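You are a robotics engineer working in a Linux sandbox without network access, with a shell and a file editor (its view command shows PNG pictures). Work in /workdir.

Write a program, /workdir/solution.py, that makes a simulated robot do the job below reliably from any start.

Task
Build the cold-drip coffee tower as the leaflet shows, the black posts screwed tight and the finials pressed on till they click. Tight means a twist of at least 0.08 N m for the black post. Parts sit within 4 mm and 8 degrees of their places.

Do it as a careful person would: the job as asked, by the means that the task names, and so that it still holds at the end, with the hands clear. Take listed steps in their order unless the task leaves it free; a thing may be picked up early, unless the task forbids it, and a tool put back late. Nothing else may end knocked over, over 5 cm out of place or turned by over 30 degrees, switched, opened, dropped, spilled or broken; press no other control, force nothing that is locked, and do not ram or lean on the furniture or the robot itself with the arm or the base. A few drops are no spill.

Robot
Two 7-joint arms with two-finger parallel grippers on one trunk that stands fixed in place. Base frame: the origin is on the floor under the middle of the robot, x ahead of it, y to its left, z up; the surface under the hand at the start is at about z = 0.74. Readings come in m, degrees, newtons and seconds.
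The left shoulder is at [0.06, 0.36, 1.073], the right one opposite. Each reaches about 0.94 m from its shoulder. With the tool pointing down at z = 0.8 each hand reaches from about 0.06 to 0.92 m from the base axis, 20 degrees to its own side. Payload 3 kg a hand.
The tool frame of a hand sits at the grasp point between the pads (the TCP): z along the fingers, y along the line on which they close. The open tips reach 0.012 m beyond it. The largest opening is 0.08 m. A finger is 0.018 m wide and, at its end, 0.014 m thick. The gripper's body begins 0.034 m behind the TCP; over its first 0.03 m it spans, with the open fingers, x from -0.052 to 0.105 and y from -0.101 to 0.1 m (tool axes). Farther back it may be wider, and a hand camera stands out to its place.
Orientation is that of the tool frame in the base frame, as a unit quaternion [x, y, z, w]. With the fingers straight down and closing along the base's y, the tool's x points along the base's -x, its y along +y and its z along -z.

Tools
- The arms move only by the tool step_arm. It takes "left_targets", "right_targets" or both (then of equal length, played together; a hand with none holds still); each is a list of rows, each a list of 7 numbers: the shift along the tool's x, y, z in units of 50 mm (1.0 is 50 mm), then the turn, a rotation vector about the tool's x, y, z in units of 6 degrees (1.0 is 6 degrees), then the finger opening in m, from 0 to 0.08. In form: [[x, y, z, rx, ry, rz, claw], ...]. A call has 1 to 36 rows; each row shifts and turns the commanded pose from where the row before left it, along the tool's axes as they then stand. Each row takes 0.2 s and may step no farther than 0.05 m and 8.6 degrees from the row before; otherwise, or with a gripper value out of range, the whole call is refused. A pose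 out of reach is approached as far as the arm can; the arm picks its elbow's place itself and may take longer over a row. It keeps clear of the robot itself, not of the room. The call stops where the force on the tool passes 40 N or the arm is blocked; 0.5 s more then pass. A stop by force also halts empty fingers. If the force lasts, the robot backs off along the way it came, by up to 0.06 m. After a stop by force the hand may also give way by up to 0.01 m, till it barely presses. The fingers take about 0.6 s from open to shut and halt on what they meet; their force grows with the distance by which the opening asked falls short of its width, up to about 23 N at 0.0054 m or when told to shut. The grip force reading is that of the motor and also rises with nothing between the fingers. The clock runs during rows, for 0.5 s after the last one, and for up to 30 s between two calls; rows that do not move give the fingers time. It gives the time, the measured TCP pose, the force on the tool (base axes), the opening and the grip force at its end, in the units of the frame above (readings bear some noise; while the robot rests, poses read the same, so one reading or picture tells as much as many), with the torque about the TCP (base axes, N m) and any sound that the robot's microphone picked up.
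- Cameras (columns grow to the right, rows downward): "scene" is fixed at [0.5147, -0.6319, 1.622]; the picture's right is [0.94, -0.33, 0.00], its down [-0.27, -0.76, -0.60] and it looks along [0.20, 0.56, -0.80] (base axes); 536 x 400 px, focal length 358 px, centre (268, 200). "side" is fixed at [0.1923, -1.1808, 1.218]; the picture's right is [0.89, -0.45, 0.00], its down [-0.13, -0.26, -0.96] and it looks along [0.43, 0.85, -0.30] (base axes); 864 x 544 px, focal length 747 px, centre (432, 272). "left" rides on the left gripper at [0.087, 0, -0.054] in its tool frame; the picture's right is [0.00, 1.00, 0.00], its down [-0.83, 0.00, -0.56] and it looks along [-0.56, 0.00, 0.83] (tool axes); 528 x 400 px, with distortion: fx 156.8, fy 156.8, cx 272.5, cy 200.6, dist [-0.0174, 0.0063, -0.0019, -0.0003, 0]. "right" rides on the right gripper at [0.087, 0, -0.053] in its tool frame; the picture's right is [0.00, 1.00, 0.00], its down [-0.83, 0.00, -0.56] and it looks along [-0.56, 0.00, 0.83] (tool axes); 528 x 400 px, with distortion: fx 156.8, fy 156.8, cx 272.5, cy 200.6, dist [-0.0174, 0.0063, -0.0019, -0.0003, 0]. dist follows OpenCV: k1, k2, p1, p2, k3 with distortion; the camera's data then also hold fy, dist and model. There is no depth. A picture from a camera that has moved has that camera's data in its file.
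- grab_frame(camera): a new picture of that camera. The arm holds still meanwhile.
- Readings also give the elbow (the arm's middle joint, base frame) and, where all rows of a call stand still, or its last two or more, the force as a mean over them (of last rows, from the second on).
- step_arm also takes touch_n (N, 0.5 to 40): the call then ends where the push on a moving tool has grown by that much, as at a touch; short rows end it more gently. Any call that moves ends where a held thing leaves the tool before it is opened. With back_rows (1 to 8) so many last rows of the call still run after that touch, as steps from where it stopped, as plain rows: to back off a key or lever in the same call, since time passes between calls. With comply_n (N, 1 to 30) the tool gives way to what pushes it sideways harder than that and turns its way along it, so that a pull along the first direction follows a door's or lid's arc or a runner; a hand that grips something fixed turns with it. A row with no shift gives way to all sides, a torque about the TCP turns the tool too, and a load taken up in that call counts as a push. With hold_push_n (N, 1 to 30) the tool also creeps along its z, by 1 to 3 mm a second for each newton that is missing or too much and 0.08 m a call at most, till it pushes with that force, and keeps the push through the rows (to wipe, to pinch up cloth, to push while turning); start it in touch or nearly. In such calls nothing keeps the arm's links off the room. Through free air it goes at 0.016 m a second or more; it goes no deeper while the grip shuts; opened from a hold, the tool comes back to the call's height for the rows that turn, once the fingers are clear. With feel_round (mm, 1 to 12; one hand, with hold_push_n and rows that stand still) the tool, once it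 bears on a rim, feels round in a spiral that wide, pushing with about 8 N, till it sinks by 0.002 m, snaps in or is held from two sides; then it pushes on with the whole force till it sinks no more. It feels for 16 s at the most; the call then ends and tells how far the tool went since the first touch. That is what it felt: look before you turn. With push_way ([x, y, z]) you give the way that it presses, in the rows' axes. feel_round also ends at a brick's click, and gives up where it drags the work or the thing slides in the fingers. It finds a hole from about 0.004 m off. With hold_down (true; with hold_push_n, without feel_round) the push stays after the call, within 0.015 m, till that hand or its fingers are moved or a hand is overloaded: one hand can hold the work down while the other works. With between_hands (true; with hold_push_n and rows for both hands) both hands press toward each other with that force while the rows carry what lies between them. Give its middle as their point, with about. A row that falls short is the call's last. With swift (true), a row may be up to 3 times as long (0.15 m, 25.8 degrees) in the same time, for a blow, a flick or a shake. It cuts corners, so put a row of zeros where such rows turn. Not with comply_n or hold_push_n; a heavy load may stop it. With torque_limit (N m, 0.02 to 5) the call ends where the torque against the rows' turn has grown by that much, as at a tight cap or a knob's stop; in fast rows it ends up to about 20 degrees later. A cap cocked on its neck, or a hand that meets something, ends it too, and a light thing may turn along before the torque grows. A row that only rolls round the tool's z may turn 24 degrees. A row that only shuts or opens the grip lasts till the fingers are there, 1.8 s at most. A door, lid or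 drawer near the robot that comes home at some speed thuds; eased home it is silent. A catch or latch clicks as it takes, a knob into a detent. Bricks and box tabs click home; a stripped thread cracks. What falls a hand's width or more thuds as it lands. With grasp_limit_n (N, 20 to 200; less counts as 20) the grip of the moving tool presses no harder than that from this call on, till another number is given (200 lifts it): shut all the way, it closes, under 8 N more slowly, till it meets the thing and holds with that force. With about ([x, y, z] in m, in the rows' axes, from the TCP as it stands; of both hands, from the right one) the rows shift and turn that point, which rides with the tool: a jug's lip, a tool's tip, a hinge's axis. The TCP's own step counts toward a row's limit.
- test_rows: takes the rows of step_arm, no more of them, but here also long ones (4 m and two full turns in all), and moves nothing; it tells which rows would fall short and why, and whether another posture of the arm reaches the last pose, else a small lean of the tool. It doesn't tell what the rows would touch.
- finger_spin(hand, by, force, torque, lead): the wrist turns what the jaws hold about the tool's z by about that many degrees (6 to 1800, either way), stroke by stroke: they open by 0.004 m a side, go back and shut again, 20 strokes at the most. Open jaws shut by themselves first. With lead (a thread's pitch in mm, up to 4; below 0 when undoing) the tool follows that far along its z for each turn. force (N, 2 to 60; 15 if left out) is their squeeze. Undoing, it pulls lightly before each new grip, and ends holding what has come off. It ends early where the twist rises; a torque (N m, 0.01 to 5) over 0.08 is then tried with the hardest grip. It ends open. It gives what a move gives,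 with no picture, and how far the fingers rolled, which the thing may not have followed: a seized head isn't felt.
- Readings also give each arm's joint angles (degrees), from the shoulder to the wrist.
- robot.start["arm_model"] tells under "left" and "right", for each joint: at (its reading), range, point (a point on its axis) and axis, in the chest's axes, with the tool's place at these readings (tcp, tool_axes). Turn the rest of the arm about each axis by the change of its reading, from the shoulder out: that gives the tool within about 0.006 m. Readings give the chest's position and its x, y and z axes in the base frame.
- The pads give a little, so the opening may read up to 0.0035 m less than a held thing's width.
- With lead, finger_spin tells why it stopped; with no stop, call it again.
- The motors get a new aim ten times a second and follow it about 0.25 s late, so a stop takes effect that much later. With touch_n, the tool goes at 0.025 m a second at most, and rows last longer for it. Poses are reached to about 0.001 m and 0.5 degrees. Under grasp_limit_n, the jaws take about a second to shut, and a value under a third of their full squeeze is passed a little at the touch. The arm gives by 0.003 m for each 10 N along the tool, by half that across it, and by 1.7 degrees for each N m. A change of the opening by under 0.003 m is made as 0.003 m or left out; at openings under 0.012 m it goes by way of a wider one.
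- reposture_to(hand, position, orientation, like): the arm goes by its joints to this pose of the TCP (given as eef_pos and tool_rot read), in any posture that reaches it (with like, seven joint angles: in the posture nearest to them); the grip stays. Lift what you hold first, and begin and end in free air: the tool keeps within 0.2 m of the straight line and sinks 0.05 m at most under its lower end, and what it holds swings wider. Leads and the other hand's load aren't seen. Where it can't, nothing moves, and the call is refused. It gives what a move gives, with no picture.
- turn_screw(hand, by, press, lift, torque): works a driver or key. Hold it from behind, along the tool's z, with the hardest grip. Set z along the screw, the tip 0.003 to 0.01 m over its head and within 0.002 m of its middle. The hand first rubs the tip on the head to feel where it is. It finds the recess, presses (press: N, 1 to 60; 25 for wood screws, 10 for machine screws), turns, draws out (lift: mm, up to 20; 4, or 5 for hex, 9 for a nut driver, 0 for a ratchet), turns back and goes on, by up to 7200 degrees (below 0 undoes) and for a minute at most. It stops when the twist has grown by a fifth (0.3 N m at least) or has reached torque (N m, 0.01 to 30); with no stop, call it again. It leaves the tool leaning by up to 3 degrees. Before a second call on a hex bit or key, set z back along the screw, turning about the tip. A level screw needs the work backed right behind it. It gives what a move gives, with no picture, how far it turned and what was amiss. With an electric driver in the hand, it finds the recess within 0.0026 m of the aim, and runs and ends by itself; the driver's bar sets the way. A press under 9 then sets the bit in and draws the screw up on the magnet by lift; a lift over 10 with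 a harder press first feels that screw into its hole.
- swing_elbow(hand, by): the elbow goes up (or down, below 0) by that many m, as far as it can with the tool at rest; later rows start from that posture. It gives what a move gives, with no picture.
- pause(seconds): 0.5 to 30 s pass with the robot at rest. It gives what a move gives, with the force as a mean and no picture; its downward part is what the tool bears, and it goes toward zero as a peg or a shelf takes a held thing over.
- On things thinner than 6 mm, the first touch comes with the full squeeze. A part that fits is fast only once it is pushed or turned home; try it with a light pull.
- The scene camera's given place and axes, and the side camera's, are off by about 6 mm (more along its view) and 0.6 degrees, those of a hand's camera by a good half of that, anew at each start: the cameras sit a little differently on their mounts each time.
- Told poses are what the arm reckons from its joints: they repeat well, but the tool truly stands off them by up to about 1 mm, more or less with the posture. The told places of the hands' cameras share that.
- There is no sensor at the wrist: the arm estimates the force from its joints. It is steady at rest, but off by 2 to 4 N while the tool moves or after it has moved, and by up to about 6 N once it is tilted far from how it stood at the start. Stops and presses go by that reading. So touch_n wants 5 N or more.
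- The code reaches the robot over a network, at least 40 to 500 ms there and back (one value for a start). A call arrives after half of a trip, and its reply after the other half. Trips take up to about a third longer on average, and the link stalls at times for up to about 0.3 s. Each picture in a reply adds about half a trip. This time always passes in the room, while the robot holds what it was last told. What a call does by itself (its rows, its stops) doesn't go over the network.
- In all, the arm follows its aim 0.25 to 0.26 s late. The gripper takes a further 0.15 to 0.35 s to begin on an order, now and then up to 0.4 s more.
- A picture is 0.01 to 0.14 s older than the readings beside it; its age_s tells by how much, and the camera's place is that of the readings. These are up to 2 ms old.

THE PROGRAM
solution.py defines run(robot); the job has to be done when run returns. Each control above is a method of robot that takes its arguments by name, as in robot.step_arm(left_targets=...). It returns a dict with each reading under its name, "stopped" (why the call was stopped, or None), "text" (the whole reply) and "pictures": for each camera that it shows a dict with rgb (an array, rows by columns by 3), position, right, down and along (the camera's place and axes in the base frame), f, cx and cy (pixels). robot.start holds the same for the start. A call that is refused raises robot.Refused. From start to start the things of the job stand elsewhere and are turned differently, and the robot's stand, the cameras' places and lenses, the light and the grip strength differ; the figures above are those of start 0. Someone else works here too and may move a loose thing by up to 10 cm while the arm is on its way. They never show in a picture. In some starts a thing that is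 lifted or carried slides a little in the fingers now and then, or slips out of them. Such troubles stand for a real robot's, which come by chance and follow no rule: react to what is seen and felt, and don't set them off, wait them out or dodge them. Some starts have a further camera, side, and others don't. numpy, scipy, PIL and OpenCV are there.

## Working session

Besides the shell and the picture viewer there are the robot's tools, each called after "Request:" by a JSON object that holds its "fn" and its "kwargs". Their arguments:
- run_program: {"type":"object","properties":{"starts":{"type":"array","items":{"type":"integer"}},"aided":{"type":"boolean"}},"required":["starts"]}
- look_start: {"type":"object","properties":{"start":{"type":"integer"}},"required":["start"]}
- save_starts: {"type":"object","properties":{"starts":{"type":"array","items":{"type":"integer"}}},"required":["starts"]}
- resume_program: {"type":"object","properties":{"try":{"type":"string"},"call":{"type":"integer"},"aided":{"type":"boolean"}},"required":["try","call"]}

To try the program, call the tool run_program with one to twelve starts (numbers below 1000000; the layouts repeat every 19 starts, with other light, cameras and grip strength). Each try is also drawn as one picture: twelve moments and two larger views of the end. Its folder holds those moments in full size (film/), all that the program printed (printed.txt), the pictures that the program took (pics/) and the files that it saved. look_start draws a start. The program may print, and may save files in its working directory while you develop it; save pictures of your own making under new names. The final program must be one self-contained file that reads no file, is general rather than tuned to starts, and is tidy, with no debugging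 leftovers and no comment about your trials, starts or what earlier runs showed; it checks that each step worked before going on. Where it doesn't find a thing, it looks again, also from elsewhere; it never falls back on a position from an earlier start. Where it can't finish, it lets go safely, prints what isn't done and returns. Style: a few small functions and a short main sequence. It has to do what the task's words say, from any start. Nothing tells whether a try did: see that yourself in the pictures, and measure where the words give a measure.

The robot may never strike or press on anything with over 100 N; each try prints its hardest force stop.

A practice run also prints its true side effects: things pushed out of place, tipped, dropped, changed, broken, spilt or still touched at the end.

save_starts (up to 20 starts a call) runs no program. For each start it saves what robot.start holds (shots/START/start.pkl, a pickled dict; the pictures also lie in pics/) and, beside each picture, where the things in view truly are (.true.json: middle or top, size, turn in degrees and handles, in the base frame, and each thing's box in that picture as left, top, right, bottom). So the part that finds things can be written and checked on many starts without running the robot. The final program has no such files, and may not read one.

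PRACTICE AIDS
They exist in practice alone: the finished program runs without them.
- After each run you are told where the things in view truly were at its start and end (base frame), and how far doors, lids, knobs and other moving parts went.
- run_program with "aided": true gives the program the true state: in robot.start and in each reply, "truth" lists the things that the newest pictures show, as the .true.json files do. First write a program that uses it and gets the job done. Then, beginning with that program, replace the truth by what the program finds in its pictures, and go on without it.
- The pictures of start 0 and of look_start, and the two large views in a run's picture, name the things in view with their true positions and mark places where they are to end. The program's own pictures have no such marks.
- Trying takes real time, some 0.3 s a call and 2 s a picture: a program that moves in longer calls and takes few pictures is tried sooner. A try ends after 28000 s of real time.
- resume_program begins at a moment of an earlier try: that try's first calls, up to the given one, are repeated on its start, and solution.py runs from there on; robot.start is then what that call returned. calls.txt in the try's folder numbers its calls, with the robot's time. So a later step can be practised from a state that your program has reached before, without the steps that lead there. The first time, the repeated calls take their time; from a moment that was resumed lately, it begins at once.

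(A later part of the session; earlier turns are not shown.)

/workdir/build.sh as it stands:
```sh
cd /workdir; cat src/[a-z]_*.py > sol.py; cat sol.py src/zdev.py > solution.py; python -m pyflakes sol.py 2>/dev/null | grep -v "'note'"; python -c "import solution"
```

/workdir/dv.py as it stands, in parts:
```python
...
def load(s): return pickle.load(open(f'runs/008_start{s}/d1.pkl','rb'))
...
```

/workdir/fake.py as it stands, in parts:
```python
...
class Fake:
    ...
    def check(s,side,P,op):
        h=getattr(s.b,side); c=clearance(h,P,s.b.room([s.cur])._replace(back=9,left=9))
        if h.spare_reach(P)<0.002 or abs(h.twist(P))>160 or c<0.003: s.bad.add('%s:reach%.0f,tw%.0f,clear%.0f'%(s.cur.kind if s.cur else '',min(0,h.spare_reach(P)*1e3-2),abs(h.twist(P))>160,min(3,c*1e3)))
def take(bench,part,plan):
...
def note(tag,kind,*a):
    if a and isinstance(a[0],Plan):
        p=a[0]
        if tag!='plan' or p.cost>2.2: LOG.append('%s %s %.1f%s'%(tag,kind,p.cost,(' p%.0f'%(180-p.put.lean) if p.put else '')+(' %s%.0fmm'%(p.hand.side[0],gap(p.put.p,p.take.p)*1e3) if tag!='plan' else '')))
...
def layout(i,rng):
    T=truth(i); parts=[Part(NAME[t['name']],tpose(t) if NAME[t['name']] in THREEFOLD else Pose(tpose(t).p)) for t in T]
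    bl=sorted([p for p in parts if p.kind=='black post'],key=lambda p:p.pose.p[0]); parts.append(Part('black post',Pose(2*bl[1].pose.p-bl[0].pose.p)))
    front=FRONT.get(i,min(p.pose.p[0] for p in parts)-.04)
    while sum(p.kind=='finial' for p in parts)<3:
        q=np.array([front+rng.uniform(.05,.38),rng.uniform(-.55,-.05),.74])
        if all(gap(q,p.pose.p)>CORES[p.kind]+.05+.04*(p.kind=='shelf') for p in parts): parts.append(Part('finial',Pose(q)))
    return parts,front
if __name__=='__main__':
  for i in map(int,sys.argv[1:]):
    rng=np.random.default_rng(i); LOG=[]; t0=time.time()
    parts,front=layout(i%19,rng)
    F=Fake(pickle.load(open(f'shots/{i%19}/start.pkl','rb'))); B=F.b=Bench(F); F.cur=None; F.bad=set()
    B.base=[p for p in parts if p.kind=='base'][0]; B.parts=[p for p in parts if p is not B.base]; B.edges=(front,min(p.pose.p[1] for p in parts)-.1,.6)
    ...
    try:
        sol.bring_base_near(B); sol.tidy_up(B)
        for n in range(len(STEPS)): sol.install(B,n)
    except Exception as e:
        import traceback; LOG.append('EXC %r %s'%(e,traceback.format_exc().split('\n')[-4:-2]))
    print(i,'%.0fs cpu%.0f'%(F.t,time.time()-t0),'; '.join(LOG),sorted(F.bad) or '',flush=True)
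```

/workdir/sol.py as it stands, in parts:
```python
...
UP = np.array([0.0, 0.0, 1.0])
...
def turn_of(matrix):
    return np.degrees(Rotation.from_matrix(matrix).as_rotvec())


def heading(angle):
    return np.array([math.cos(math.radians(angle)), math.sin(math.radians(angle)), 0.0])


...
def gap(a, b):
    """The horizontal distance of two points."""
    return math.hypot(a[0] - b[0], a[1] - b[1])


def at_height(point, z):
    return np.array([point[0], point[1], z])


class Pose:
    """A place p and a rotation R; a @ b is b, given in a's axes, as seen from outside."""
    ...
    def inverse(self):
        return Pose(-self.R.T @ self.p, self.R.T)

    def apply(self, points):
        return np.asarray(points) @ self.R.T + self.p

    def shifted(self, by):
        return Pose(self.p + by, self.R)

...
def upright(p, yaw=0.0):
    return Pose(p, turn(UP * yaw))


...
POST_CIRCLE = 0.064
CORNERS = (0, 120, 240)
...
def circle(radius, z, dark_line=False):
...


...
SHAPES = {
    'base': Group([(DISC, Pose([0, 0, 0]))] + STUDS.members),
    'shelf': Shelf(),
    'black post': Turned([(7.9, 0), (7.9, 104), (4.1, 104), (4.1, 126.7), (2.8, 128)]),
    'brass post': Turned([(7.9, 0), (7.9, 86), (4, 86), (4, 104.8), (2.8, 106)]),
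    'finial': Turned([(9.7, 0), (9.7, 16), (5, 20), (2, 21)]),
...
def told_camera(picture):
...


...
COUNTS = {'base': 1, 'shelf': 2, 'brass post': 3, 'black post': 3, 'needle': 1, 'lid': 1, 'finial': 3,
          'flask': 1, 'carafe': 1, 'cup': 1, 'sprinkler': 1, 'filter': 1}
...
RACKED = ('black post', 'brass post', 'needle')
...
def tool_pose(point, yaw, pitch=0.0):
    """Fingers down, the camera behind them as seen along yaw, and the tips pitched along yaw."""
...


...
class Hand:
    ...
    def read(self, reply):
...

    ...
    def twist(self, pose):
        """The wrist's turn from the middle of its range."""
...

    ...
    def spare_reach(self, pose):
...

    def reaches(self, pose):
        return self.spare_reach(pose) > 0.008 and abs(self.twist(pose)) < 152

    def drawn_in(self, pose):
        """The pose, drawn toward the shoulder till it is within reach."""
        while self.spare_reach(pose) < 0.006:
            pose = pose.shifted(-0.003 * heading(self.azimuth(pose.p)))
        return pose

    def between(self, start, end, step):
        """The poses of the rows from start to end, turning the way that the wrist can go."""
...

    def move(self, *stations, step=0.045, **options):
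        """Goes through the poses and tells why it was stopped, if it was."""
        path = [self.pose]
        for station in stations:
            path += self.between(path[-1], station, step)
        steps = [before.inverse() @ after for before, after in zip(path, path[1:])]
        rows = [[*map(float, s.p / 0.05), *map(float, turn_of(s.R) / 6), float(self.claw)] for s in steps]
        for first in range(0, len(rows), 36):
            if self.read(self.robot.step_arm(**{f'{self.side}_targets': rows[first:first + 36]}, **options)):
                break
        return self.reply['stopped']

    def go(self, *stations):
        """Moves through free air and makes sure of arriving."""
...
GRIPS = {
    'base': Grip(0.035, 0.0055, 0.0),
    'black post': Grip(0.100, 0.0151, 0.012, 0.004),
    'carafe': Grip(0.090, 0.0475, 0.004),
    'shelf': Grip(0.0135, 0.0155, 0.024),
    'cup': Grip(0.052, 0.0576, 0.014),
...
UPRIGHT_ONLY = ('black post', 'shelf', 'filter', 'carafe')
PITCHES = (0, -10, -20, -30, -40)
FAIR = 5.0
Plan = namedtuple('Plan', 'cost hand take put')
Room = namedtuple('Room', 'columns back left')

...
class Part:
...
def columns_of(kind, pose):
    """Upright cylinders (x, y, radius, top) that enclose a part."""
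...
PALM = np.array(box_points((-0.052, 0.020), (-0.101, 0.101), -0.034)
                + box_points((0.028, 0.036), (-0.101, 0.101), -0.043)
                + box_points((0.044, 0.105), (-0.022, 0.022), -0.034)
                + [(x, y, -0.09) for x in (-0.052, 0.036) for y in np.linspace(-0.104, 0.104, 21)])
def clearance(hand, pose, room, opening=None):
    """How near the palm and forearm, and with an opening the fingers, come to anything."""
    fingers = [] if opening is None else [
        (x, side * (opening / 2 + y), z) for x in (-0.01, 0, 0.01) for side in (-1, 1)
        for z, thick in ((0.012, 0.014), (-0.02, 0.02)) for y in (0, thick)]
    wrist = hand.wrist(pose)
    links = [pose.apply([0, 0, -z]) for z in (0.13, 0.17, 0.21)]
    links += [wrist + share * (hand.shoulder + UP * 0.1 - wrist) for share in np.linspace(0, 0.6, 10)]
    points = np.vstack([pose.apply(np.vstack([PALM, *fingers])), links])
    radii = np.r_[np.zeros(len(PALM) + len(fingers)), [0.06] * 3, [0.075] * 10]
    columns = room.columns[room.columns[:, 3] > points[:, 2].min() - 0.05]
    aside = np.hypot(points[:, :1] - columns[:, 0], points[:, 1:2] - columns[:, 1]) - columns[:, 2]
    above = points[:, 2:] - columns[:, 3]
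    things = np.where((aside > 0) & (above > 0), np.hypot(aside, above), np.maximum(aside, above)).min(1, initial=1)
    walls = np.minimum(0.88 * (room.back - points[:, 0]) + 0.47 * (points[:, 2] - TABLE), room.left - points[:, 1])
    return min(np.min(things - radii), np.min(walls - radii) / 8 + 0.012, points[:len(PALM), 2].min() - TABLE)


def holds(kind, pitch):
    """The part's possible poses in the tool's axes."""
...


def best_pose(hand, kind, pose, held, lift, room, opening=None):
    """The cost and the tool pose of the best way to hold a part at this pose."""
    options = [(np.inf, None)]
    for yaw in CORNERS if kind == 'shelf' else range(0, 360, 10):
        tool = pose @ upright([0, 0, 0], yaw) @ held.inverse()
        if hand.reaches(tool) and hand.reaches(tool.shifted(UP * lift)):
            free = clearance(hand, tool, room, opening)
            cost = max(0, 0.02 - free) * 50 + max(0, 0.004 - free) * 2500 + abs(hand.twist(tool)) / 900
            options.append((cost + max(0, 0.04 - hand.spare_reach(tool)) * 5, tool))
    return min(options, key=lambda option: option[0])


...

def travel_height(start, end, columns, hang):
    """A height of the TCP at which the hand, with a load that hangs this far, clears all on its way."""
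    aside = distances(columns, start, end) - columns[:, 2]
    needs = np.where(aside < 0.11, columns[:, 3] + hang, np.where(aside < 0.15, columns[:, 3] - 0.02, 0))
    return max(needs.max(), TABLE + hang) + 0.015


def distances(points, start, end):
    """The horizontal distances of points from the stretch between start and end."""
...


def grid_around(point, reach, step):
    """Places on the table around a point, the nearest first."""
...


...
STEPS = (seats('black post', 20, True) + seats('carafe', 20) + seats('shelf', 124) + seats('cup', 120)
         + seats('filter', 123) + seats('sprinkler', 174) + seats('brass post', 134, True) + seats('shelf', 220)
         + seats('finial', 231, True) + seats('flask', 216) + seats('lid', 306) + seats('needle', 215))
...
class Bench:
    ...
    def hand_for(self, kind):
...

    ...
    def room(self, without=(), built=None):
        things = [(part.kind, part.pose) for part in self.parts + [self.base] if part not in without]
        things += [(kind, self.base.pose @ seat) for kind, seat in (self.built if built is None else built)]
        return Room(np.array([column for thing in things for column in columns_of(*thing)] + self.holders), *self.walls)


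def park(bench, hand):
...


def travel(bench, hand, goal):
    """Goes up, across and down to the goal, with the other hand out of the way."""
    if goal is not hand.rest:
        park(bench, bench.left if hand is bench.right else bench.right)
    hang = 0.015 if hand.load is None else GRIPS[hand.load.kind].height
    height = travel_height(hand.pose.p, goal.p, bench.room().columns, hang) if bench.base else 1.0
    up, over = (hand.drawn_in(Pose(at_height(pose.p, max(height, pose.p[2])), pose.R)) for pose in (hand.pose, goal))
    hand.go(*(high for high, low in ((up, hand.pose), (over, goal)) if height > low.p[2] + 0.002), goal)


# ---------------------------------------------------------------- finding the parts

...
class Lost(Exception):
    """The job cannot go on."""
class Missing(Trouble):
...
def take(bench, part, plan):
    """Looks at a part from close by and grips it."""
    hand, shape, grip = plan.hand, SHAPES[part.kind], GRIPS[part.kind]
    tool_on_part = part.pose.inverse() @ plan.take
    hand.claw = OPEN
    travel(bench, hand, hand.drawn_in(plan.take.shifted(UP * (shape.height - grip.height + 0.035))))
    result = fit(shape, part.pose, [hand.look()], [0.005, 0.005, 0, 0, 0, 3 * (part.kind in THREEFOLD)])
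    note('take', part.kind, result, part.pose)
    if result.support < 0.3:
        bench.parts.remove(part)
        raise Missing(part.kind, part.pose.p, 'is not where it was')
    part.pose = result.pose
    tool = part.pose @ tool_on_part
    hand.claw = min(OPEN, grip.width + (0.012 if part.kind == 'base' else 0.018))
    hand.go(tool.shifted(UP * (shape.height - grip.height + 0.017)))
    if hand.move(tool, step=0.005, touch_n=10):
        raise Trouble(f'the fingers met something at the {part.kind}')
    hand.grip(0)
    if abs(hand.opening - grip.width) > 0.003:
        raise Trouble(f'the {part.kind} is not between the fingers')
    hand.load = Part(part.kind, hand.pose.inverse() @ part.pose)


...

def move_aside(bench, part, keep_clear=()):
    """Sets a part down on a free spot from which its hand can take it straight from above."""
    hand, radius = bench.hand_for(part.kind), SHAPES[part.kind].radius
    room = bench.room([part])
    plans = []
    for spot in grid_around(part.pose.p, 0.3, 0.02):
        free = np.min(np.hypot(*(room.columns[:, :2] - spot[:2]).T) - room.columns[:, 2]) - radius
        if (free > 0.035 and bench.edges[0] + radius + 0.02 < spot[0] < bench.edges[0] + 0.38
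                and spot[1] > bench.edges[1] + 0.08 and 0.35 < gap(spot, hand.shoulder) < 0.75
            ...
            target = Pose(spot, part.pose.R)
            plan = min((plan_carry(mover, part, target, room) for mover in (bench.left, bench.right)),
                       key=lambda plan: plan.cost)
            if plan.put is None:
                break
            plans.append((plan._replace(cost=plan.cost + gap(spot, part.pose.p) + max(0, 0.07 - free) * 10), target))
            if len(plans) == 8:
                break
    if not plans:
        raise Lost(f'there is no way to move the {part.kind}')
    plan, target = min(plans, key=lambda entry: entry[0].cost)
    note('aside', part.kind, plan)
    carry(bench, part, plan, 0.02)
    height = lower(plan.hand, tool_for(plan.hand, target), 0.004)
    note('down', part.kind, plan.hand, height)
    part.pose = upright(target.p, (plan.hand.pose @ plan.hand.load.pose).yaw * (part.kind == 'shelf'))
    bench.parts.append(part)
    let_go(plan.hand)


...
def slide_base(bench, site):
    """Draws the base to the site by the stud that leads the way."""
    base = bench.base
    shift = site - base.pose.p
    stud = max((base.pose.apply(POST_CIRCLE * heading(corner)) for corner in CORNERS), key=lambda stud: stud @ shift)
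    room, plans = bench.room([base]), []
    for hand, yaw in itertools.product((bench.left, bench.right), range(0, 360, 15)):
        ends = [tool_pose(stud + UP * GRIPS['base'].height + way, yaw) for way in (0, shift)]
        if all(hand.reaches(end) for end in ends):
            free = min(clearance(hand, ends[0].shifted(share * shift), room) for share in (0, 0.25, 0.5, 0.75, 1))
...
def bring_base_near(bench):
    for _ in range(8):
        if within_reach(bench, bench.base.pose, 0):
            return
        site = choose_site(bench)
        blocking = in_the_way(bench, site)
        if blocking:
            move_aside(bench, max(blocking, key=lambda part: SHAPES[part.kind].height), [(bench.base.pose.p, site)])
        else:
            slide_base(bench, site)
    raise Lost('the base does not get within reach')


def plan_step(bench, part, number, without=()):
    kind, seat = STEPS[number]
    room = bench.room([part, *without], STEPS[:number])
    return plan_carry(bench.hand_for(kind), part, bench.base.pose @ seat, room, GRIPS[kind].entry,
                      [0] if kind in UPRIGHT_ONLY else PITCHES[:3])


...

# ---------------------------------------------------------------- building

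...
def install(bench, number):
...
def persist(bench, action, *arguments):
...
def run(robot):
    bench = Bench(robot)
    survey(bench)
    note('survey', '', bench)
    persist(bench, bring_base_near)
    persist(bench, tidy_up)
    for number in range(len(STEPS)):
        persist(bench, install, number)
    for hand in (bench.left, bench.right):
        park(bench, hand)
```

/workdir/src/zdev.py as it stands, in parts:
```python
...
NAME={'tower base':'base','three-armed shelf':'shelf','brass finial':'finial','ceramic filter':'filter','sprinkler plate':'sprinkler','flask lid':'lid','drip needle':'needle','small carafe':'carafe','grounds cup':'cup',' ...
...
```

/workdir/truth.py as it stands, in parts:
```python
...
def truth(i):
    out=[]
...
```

View /workdir/pics/lay.png

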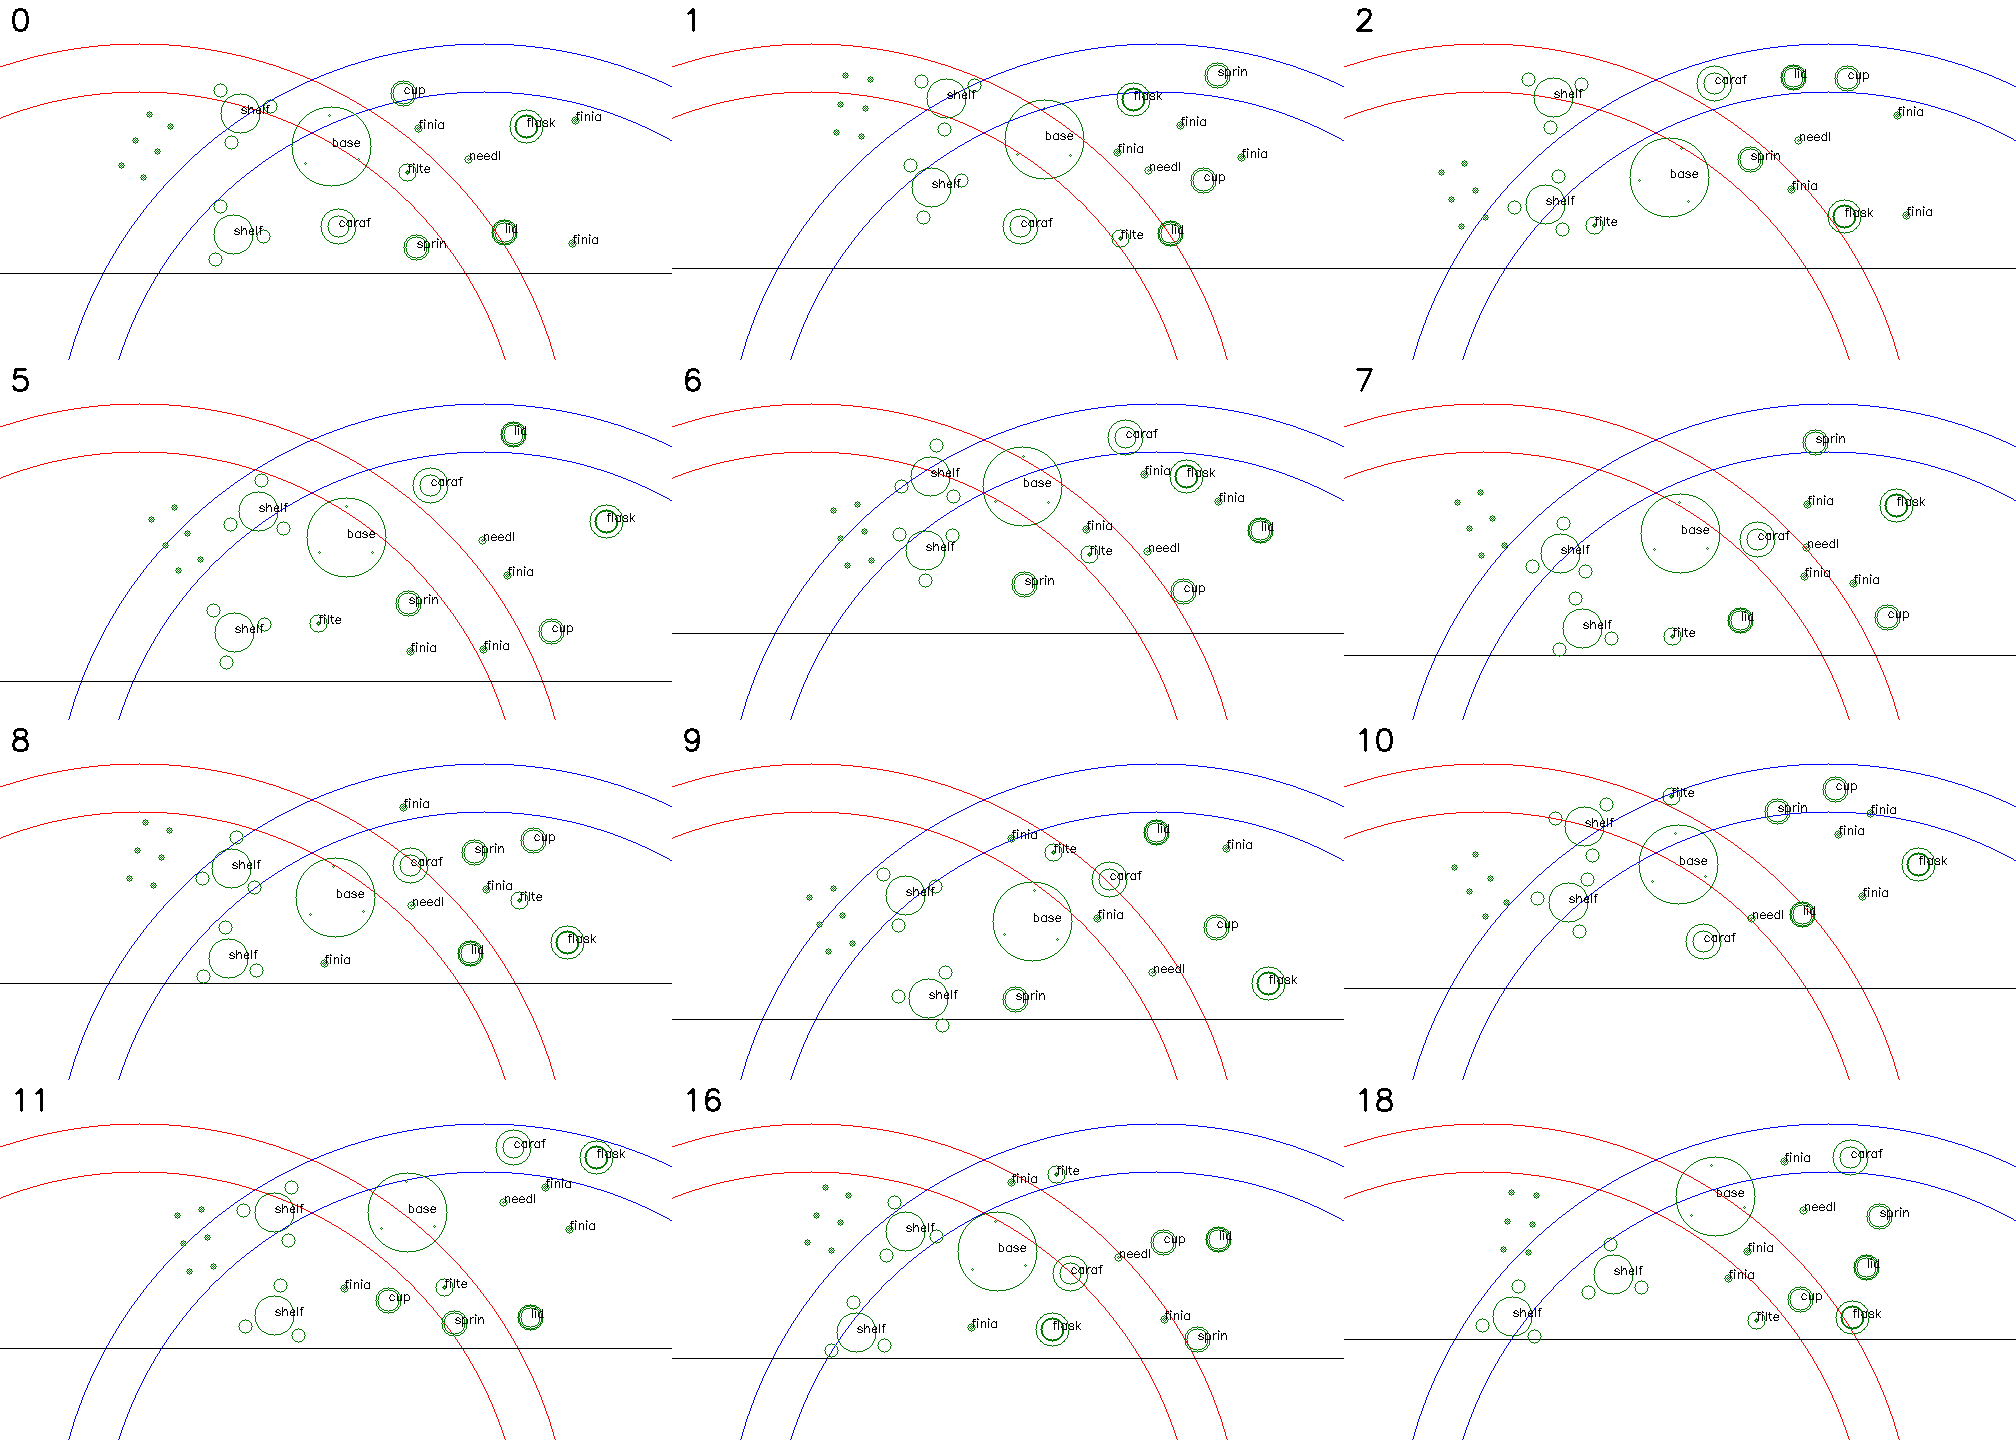

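View /workdir/start0/pics/000_side.png

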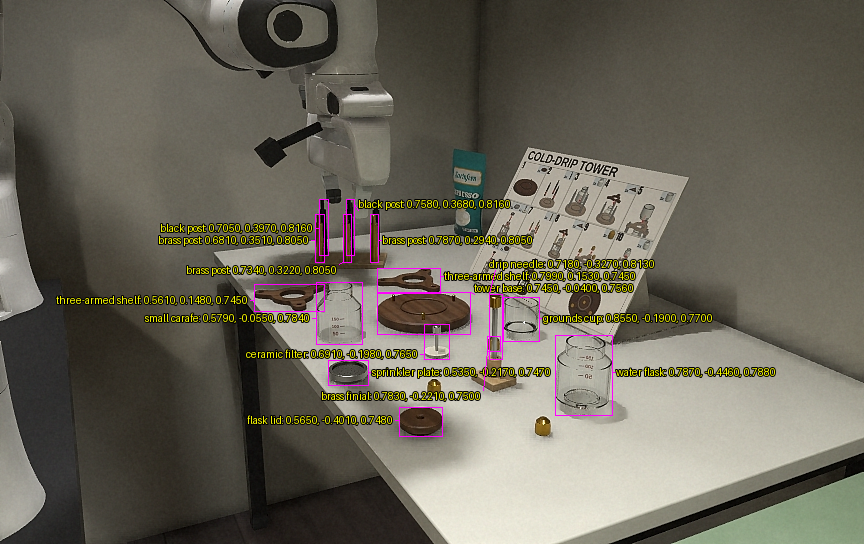

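```bash
cd /workdir; cat > t6.py <<'E'
from fake import *
import collections
D=collections.defaultdict(list)
for i in range(19):
    T=truth(i); P=[(NAME[t['name']],np.array(t['centre'][:2]),t) for t in T]
    b=[p for p in P if p[0]=='base'][0]
    print(i,'base',(b[1]*1e3).round(),b[2]['yaw'],' '.join('%s(%.0f,%.0f)'%(k[:3],*(p-b[1])*1e3) for k,p,t in P if k not in('base','brass post','black post')), 'rack',(np.mean([p for k,p,t in P if k=='brass post'],0)-b[1])*1e3)
    for (k,p,_),(l,q,_) in itertools.combinations(P,2):
        if 'post' in k and 'post' in l: continue
        D[tuple(sorted((k,l)))].append(gap(p,q)*1e3)
K=sorted({k for kk in D for k in kk})
print(' '*11,' '.join(k[:5].rjust(5) for k in K))
for k in K: print(k.ljust(11),' '.join(('%.0f'%min(D.get(tuple(sorted((k,l))),[0]))).rjust(5) for l in K))
E
python t6.py; python - <<'E'
import cv2,numpy as np
ims=[cv2.imread(f'/workdir/shots/{i}/pics/000_scene.png') for i in range(19)]
import glob
print(glob.glob('/workdir/shots/0/*'),glob.glob('/workdir/shots/0/pics/*'))
E
```

```text
0 base [745. -40.] -86.0 fin(38,-181) fil(-54,-158) nee(-27,-287) lid(-180,-361) cup(110,-150) car(-166,-15) spr(-210,-177) she(-184,188) she(54,193) fla(42,-406) rack [-11. 362.]
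1 base [ 759. -125.] 29.0 fin(-26,-153) fil(-206,-160) nee(-64,-217) lid(-195,-264) cup(-85,-333) car(-180,48) spr(133,-362) she(-115,238) she(69,204) fla(84,-187) rack [ 66. 372.]
2 base [681. -29.] 7.0 fin(-25,-253) fil(-100,158) nee(76,-268) lid(208,-257) cup(206,-369) car(196,-92) spr(37,-167) she(-59,276) she(173,228) fla(-83,-364) rack [-28. 406.]
3 base [717.  55.] 170.0 fin(-170,-327) fil(-200,-231) nee(-57,-288) lid(-84,-407) cup(-206,-399) car(106,-335) spr(21,-178) she(-194,13) she(-128,200) fla(52,-481) rack [  1. 358.]
4 base [729. -42.] -102.0 fin(-234,-234) fil(-225,-117) nee(-62,-266) lid(-106,-356) cup(75,-329) car(70,-163) spr(-262,-373) she(-207,35) she(10,203) fla(-126,-158) rack [-110.  376.]
5 base [681. -71.] -91.0 fin(-239,-135) fil(-179,58) nee(-6,-284) lid(213,-348) cup(-197,-428) car(107,-175) spr(-138,-130) she(-214,236) she(70,181) fla(32,-543) rack [  7. 330.]
6 base [786. -80.] -92.0 fin(-90,-133) fil(-142,-140) nee(-134,-260) lid(-92,-496) cup(-218,-336) car(103,-214) spr(-204,-5) she(-148,202) she(38,188) fla(22,-341) rack [-94. 328.]
7 base [689. -51.] -89.0 fin(-89,-259) fil(-214,16) nee(-30,-262) lid(-182,-124) cup(-175,-432) car(-13,-160) spr(189,-281) she(-183,208) she(-27,248) fla(57,-450) rack [ 30. 391.]
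8 base [680. -49.] -86.0 fin(-138,23) fil(-5,-384) nee(-17,-158) lid(-117,-281) cup(119,-413) car(67,-157) spr(95,-290) she(-110,225) she(77,214) fla(-93,-483) rack [ 83. 363.]
9 base [ 630. -100.] -95.0 fin(6,-136) fil(143,-44) nee(-107,-251) lid(185,-260) cup(-12,-385) car(87,-162) spr(-163,34) she(-147,206) she(59,248) fla(-128,-492) rack [ 12. 394.]
10 base [750. -46.] -85.0 fin(-68,-384) fil(141,13) nee(-113,-153) lid(-106,-260) cup(156,-328) car(-161,-53) spr(109,-208) she(-96,223) she(83,210) fla(-2,-500) rack [-30. 390.]
11 base [ 775. -199.] 152.0 fin(-159,132) fil(-157,-76) nee(19,-199) lid(-219,-256) cup(-185,39) car(134,-221) spr(-233,-98) she(-200,274) she(12,268) fla(113,-394) rack [-54. 417.]
12 base [667.  52.] -84.0 fin(-175,-334) fil(-57,-342) nee(-65,-194) lid(-148,-188) cup(37,-294) car(66,-168) spr(-233,-202) she(-210,191) she(19,194) fla(-88,-431) rack [-120.  364.]
13 base [680.   2.] -100.0 fin(-76,167) fil(-171,-75) nee(-161,-186) lid(35,-362) cup(-180,-414) car(-10,-172) spr(130,-317) she(-238,107) she(59,220) fla(-162,-301) rack [-107.  386.]
14 base [656. -90.] 102.0 fin(-118,-199) fil(8,-394) nee(-59,-276) lid(-108,-369) cup(60,-188) car(-223,-239) spr(-221,-87) she(-225,93) she(-17,206) fla(115,-394) rack [ 23. 382.]
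15 base [ 602. -107.] 3.0 fin(-128,-108) fil(-166,-274) nee(-41,-200) lid(-149,-45) cup(-77,-329) car(110,-267) spr(182,-63) she(-77,202) she(120,205) fla(48,-447) rack [ 82. 396.]
16 base [692. -29.] -86.0 fin(-157,55) fil(161,-121) nee(-12,-251) lid(25,-459) cup(20,-345) car(-45,-151) spr(-182,-415) she(-153,296) she(40,176) fla(-162,-114) rack [ 61. 329.]
17 base [ 644. -120.] -171.0 fin(-206,-168) fil(-70,-189) nee(-66,-288) lid(-27,-410) cup(48,-305) car(86,-178) spr(-156,-402) she(-141,233) she(82,229) fla(89,-409) rack [-49. 403.]
18 base [ 808. -124.] -82.0 fin(-171,-28) fil(-258,-86) nee(-29,-183) lid(-148,-315) cup(-215,-178) car(80,-282) spr(-42,-341) she(-255,439) she(-171,198) fla(-252,-285) rack [-59. 382.]
             base black brass caraf   cup filte finia flask   lid needl shelf sprin
base            0   356   306   158   186   142   136   198   156   159   180   167
black post    356     0     0   430   421   276   268   541   507   555   144   371
brass post    306     0     0   382   372   228   202   489   463   512   112   323
carafe        158   430   382     0   129   131    85   123   139    84   201   136
cup           186   421   372   129     0   102    78   112   112    99   235   125
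filter        142   276   228   131   102     0    52    94   105    99   125    79
finial        136   268   202    85    78    52     0   115    66    59   145   101
flask         198   541   489   123   112    94   115     0   108   115   209   182
lid           156   507   463   139   112   105    66   108     0    83   257    86
needle        159   555   512    84    99    99    59   115    83     0   303   108
shelf         180   144   112   201   235   125   145   209   257   303   161   173
sprinkler     167   371   323   136   125    79   101   182    86   108   173     0
['/workdir/shots/0/start.pkl', '/workdir/shots/0/pics'] ['/workdir/shots/0/pics/000_scene.png', '/workdir/shots/0/pics/000_left.json', '/workdir/shots/0/pics/000_left.png', '/workdir/shots/0/pics/000_side.true.json', '/workdir/shots/0/pics/000_scene.json', '/workdir/shots/0/pics/000_scene.true.json', '/workdir/shots/0/pics/000_right.true.json', '/workdir/shots/0/pics/000_right.png', '/workdir/shots/0/pics/000_left.true.json', '/workdir/shots/0/pics/000_side.json', '/workdir/shots/0/pics/000_right.json', '/workdir/shots/0/pics/000_side.png']
```

```bash
cd /workdir; python - <<'E'
p='src/g_job.py'; s=open(p).read()
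a=s.index("def travel("); b=s.index("# ---------------------------------------------------------------- finding")
s=s[:a]+'''def travel(bench, hand, goal):
    """Goes up, across and down to the goal, with the other hand out of the way."""
    if goal is not hand.rest:
        park(bench, bench.left if hand is bench.right else bench.right)
    hang = 0.015 if hand.load is None else GRIPS[hand.load.kind].height
    height = travel_height(hand.pose.p, goal.p, bench.room().columns, hang) if bench.base else 1.0
    up, over = (Pose(at_height(pose.p, max(height, pose.p[2])), pose.R) for pose in (hand.pose, goal))
    hand.go(*map(hand.drawn_in, [up, *hand.between(up, over, 0.042)]), goal)


'''+s[b:]
a=s.index("def move_aside("); b=s.index("    note('aside'")
s=s[:a]+'''def free_spots(bench, part, keep_clear):
    """Places from which a part's hand can later take it straight from above, the best first."""
    shoulder, radius = bench.hand_for(part.kind).shoulder, SHAPES[part.kind].radius
    room, (front, right, _) = bench.room([part]), bench.edges
    spots = []
    for spot in grid_around(part.pose.p, 0.6, 0.02):
        if (front + radius + 0.02 < spot[0] < front + 0.4 - radius and right + 0.04 < spot[1] - radius
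                and spot[1] + radius < room.left - 0.1 and 0.35 < gap(spot, shoulder) < 0.77):
            free = np.min(np.hypot(*(room.columns[:, :2] - spot[:2]).T) - room.columns[:, 2]) - radius
            tower = keep_clear[1] if keep_clear else bench.base.pose.p
            shadow = distances(tower[None], shoulder, spot)[0]
            if free > 0.02 and not (keep_clear and distances(spot[None], *keep_clear)[0] < 0.11 + radius):
                spots.append((gap(spot, part.pose.p) + 10 * max(0, 0.06 - free) + 20 * max(0, 0.19 - shadow), spot))
    return sorted(spots, key=lambda entry: entry[0])


def move_aside(bench, part, keep_clear=()):
    """Sets a part down on a better spot, off the stretch keep_clear."""
    room, plans = bench.room([part]), []
    for cost, spot in free_spots(bench, part, keep_clear):
        if len(plans) < 12 and all(gap(spot, target.p) > 0.04 for _, target in plans):
            for hand in (bench.left, bench.right):
                plan = plan_carry(hand, part, Pose(spot, part.pose.R), room)
                plans.append((plan._replace(cost=plan.cost + cost), Pose(spot, part.pose.R)))
    plan, target = min(plans, key=lambda entry: entry[0].cost, default=(NO_PLAN, None))
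    if plan.take is None:
        raise Lost(f'there is no way to move the {part.kind}')
'''+s[b:]
s=s.replace("[(bench.base.pose.p, site)])","(bench.base.pose.p, site))")
a=s.index('    """Draws the base to the site'); b=s.index("    if not plans:\n        raise Lost('the base is out")
s=s[:a]+'''    """Draws the base to the site by a stud, if possible by one that leads the way."""
    base = bench.base
    shift, room, plans = site - base.pose.p, bench.room([base]), []
    for hand, corner, yaw in itertools.product((bench.left, bench.right), CORNERS, range(0, 360, 15)):
        arm = base.pose.R @ heading(corner)
        ends = [tool_pose(base.pose.p + POST_CIRCLE * arm + UP * GRIPS['base'].height + way, yaw) for way in (0, shift)]
        if all(hand.reaches(end) for end in ends):
            cost = max(awkwardness(hand, ends[0].shifted(share * shift), room) for share in (0, 0.33, 0.67, 1))
            plans.append(Plan(cost + 20 * (np.linalg.norm(shift) - arm @ shift), hand, *ends))
'''+s[b:]
a=s.index("def plan_step("); b=s.index("# ---------------------------------------------------------------- building")
s=s[:a]+'''def room_at(bench, number, part):
    """What will stand round the part at a later step."""
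    done = {kind for kind, _ in STEPS[:number]} - {kind for kind, _ in STEPS[number:]}
    return bench.room([part] + [other for other in bench.parts if other.kind in done], STEPS[:number])


def plan_step(bench, part, number):
    kind, seat = STEPS[number]
    return plan_carry(bench.hand_for(kind), part, bench.base.pose @ seat, room_at(bench, number, part),
                      GRIPS[kind].entry, [0] if kind in UPRIGHT_ONLY else PITCHES[:3])


def tidy_up(bench, now):
    """Moves parts that can't go straight to their place when their turn comes, once it is easiest."""
    for part in sorted(bench.parts, key=lambda part: -SHAPES[part.kind].height):
        turn_comes = max(number for number, (kind, _) in enumerate(STEPS) if kind == part.kind)
        if part.kind not in RACKED and plan_step(bench, part, turn_comes).cost > FAIR:
            costs = [min(plan_carry(hand, part, None, room_at(bench, number, part)).cost
                         for hand in (bench.left, bench.right)) for number in range(now, turn_comes + 1)]
            if costs[0] < min(costs[1:], default=0) - 0.2:
                move_aside(bench, part)


'''+s[b:]
s=s.replace("""    persist(bench, tidy_up)
    for number in range(len(STEPS)):
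""","""    for number in range(len(STEPS)):
        persist(bench, tidy_up, number)
""")
s=s.replace("""        bench.parts.remove(part)
        raise Missing(part.kind, part.pose.p, 'is not""","""        bench.parts = [other for other in bench.parts if other is not part]
        raise Missing(part.kind, part.pose.p, 'is not""")
s=s.replace("""        return Room(np.array([column for thing in things for column in columns_of(*thing)] + self.holders), *self.walls)""",
"""        return Room(np.array([column for thing in things for column in columns_of(*thing)] + self.holders), *self.walls)""")
open(p,'w').write(s)

p='src/f_plan.py'; s=open(p).read()
s=s.replace("PITCHES = (0, -10, -20, -30, -40)","PITCHES = (0, -10, -20, -30, -40, -50)")
s=s.replace("""Room = namedtuple""","""NO_PLAN = Plan(np.inf, None, None, None)
Room = namedtuple""")
s=s.replace("""    walls = np.minimum(0.88 * (room.back - points[:, 0])""","""    back = max(room.back, pose.p[0] + 0.03)
    walls = np.minimum(0.88 * (back - points[:, 0])""")
a=s.index("def best_pose("); b=s.index("def travel_height")
s=s[:a]+'''def awkwardness(hand, tool, room, opening=None):
    """The cost of a tool pose: for passing near things, for a twisted wrist and for a stretched arm."""
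    free, spare = clearance(hand, tool, room, opening), hand.spare_reach(tool)
    return (50 * max(0, 0.02 - free) + 2500 * max(0, 0.004 - free) + abs(hand.twist(tool)) / 900
            + 5 * max(0, 0.04 - spare) + 400 * max(0, 0.009 - spare))


def best_pose(hand, kind, pose, held, lift, room, opening=None):
    """The cost and the tool pose of the best way to hold a part at this pose."""
    yaws = CORNERS if kind == 'shelf' else range(0, 360, 10)
    tools = [pose @ upright([0, 0, 0], yaw) @ held.inverse() for yaw in yaws]
    return min(((awkwardness(hand, tool, room, opening), tool) for tool in tools
                if hand.reaches(tool) and hand.reaches(tool.shifted(UP * lift))),
               key=lambda option: option[0], default=(np.inf, None))


def plan_carry(hand, part, target, room, entry=0.0, pitches=PITCHES):
    """The cheapest way for this hand to take the part and to set it down at the target, if there is one."""
    best = NO_PLAN
    for pitch in pitches:
        for held in holds(part.kind, pitch):
            if best.cost > abs(pitch) / 12:
                taking, take = best_pose(hand, part.kind, part.pose, held, 0.03, room, GRIPS[part.kind].width + 0.018)
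                putting, put = best_pose(hand, part.kind, target, held, entry + 0.012, room) if target else (0, None)
                best = min(best, Plan(taking + putting + abs(pitch) / 12, hand, take, put), key=lambda plan: plan.cost)
    return best


'''+s[b:]
open(p,'w').write(s)
p='src/e_hand.py'; s=open(p).read()
s=s.replace("self.spare_reach(pose) > 0.008 and","self.spare_reach(pose) > 0.002 and")
s=s.replace("while self.spare_reach(pose) < 0.006:","while self.spare_reach(pose) < 0.004:")
s=s.replace("""        steps = [before.inverse() @ after for before, after in zip(path, path[1:])]
""","""        steps = [before.inverse() @ after for before, after in zip(path, path[1:])]
        steps = [s for s in steps[:-1] if np.linalg.norm(s.p) + np.linalg.norm(turn_of(s.R)) > 1e-6] + steps[-1:]
""")
open(p,'w').write(s)
p='fake.py'; s=open(p).read()
s=s.replace("sol.bring_base_near(B); sol.tidy_up(B)\n        for n in range(len(STEPS)): sol.install(B,n)","sol.bring_base_near(B)\n        for n in range(len(STEPS)): sol.tidy_up(B,n); sol.install(B,n)")
s=s.replace("s.bad.add('%s:reach%.0f,tw%.0f,clear%.0f'%(s.cur.kind if s.cur else '',min(0,h.spare_reach(P)*1e3-2),abs(h.twist(P))>160,min(3,c*1e3)))","k=s.cur.kind if s.cur else ''; s.bad[k]=np.minimum(s.bad.get(k,99),[h.spare_reach(P)*1e3,160-abs(h.twist(P)),c*1e3])")
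s=s.replace("F.bad=set()","F.bad={}").replace("sorted(F.bad) or ''","F.bad or ''")
s=s.replace("if __name__=='__main__':","""RAD={'base':.084,'shelf':.077,'carafe':.038,'flask':.036,'cup':.029,'sprinkler':.029,'lid':.028,'filter':.02,'finial':.01,'needle':.027}
def random_layout(rng):
  while True:
    front=rng.uniform(.38,.49); b=np.array([front+rng.uniform(.2,.32),rng.uniform(-.2,.055),.74])
    parts=[Part('base',upright(b,rng.uniform(0,360)))]; c=b+[rng.uniform(-.12,.08),rng.uniform(.35,.44),.012]; R=upright(c,rng.uniform(-30,10))
    parts+=[Part(k,Pose(R.apply([x,y,0]))) for k,y in(('brass post',-.026),('black post',.026)) for x in(-.06,0,.06)]
    for k,n in COUNTS.items():
        if k in('base','brass post','black post'): continue
        for _ in range(n):
            for t in range(200):
                y=rng.uniform(0,.3) if k=='shelf' else rng.uniform(-.29,-.15) if k=='needle' else rng.uniform(-.5,.15)
                q=np.array([b[0]+rng.uniform(-.16,.08) if k=='needle' else front+rng.uniform(.045,.42),b[1]+y,.74])
                if all(gap(q,p.pose.p)>RAD.get(p.kind,.025)+RAD[k]+.022+.02*(p.kind=='base') for p in parts) and gap(q,(.06,.36 if k=='shelf' else -.36))<(.83 if k=='shelf' else .89):
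                    parts.append(Part(k,upright(q+UP*.012*(k=='needle'),rng.uniform(0,360)*(k=='shelf')))); break
    if len(parts)==20: return parts,front
if __name__=='__main__':""")
s=s.replace("parts,front=layout(i%19,rng)\n    F=","parts,front=layout(i%19,rng) if i<1000 else random_layout(rng)\n    F=")
open(p,'w').write(s)
E
sh build.sh; python -c "
from sol import *; print(sum(COUNTS.values()))"; sed -i 's/len(parts)==20/len(parts)==19/' fake.py;  time python fake.py 0 1 2 3 4 5 6 7 8 9 > f1.txt 2>&1 & python fake.py 10 11 12 13 14 15 16 17 18 > f2.txt 2>&1; wait; cat f1.txt f2.txt | cut -c1-420
```

```text
19
0 315s cpu4 slide base 0.0 p0 r81mm 
1 67s cpu2 aside carafe 0.4 p0 r301mm; slide base 0.6 p0 r130mm; plan black post inf; EXC AttributeError("'NoneType' object has no attribute 'drawn_in'") ['    h=plan.hand; F=bench.robot; sol.travel(bench,h,h.drawn_in(plan.take.shifted(UP*(SHAPES[part.kind].height-GRIPS[part.kind].height+.035)))); F.cur=part; h.go(plan.take); h.load=Part(part.kind,h.pose.inverse()@part.pose)', '                                       
2 337s cpu11 slide base 0.0 p0 r10mm; plan carafe inf; aside carafe 2.3 p20 r310mm; plan lid 37.1 p20; aside lid 20.5 p40 r197mm {'lid': array([18., 80., -2.])}
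3 300s cpu5  
4 310s cpu4 slide base 0.3 p0 l58mm 
5 295s cpu4 slide base 0.1 p0 l36mm; plan lid 2.4 p20 
6 367s cpu37 aside sprinkler 0.2 p0 r184mm; slide base 1.0 p0 r133mm; plan carafe inf; aside carafe 2.0 p10 r113mm; plan finial 7.4 p20; aside finial 4.8 p40 r45mm; plan finial 11.8 p10; aside finial 4.6 p40 r20mm {'finial': array([99., 46.,  0.])}
7 310s cpu31 slide base 0.0 p0 l28mm; plan finial 11.1 p10; aside finial 11.1 p10 r60mm 
8 289s cpu5 plan finial 3.2 p10 
9 302s cpu6 aside finial 1.9 p10 r367mm 
10 340s cpu5 slide base 0.0 p0 r85mm; aside filter 7.0 p40 r184mm; plan cup 2.3 p20 
11 347s cpu7 aside cup 0.2 p0 r228mm; aside finial 0.5 p0 r460mm; slide base 0.2 p0 r184mm; plan carafe inf; aside carafe 2.4 p20 r213mm; plan flask 2.4 p20 
12 292s cpu4  
13 285s cpu4  
14 294s cpu5 slide base 0.1 p0 l22mm 
15 283s cpu4  
16 316s cpu6 aside finial 2.9 p20 r221mm; plan filter inf; aside filter 1.6 p10 r100mm 
17 305s cpu5 slide base 0.0 p0 r36mm 
18 349s cpu12 aside shelf 0.5 p0 r63mm; slide base 0.2 p0 r166mm; plan carafe inf; aside carafe 1.8 p10 r209mm; plan finial 2.6 p20; plan finial 10.9 p10; aside finial 11.1 p10 r134mm {'finial': array([ 4., 41.,  1.])}
real	1m51.277s
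user	1m51.075s
sys	0m0.064s
```

```bash
cd /workdir; cat > t7.py <<'E'
from sol import *
import pickle,glob,os
out=[]
for i in range(19):
    st=pickle.load(open(f'shots/{i}/start.pkl','rb'))
    if 'side' not in st['pictures']: continue
    p=st['pictures']['side']; cam=told_camera(p)
    for side in('right',):
        T=Pose(st[side+'_eef_pos'],Rotation.from_quat(st[side+'_tool_rot']).as_matrix())
        def pr(P):
            l=(T.apply(P)-cam.p)@cam.R; return np.c_[l[:,0]/l[:,2]*p['f']+p['cx'],l[:,1]/l[:,2]*p['f']+p['cy']]
        c=pr(np.array([[0,0,-.09]]))[0]; print(i,c.round(),cam.p.round(2),T.p.round(2))
        if not(60<c[1]<500): continue
        K=2.2; M=np.array([[K,0,300-K*c[0]],[0,K,300-K*c[1]]]); im=cv2.warpAffine(np.asarray(p['rgb'])[...,::-1],M,(600,600),flags=cv2.INTER_CUBIC)
        for q in pr(PALM)*K+M[:,2]: cv2.circle(im,tuple(q.astype(int)),1,(0,0,255),-1)
        for z in(.13,.17,.21):
            for q in pr(circle(.06,-z).points[::3])*K+M[:,2]: cv2.circle(im,tuple(q.astype(int)),1,(255,0,0),-1)
        out.append(im)
out=out[:6]
while len(out)<6: out.append(out[0]*0)
cv2.imwrite('pics/hand.png',np.vstack([np.hstack(out[:3]),np.hstack(out[3:])]))
E
python t7.py
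```

```text
0 [341. 128.] [ 0.19 -1.18  1.22] [ 0.51 -0.3   1.02]
1 [355.  60.] [ 0.32 -1.04  1.13] [ 0.5  -0.44  1.02]
2 [385. 136.] [-0.11 -1.03  1.3 ] [ 0.47 -0.22  1.05]
3 [451.  78.] [ 0.09 -0.82  1.19] [ 0.59 -0.24  1.03]
4 [444. 186.] [-0.28 -1.4   1.47] [ 0.51 -0.28  1.02]
5 [372.  58.] [ 0.09 -0.96  1.15] [ 0.48 -0.32  1.05]
6 [376. 115.] [-0.17 -1.08  1.16] [ 0.44 -0.33  1.05]
7 [386. 147.] [-0.07 -1.16  1.35] [ 0.51 -0.19  1.  ]
8 [395. -39.] [ 0.08 -0.8   1.18] [ 0.47 -0.36  1.09]
9 [438. 120.] [ 0.01 -1.31  1.12] [ 0.55 -0.29  1.04]
10 [418. 171.] [-0.12 -1.04  1.37] [ 0.53 -0.3   1.03]
11 [153. 159.] [ 0.44 -1.43  1.34] [ 0.37 -0.36  1.04]
12 [597.  48.] [ 0.28 -0.81  1.09] [ 0.65 -0.24  1.02]
13 [437. -26.] [ 0.28 -0.86  1.09] [ 0.52 -0.27  1.06]
14 [296.  78.] [ 0.2  -0.93  1.17] [ 0.46 -0.31  1.01]
15 [352.  75.] [ 0.04 -0.92  1.15] [ 0.4  -0.37  1.02]
16 [317.  63.] [ 0.26 -0.9   1.06] [ 0.49 -0.31  1.01]
17 [424. 138.] [-0.23 -1.11  1.12] [ 0.48 -0.38  1.01]
18 [357. 119.] [ 0.1  -1.21  1.2 ] [ 0.5  -0.28  1.05]
```

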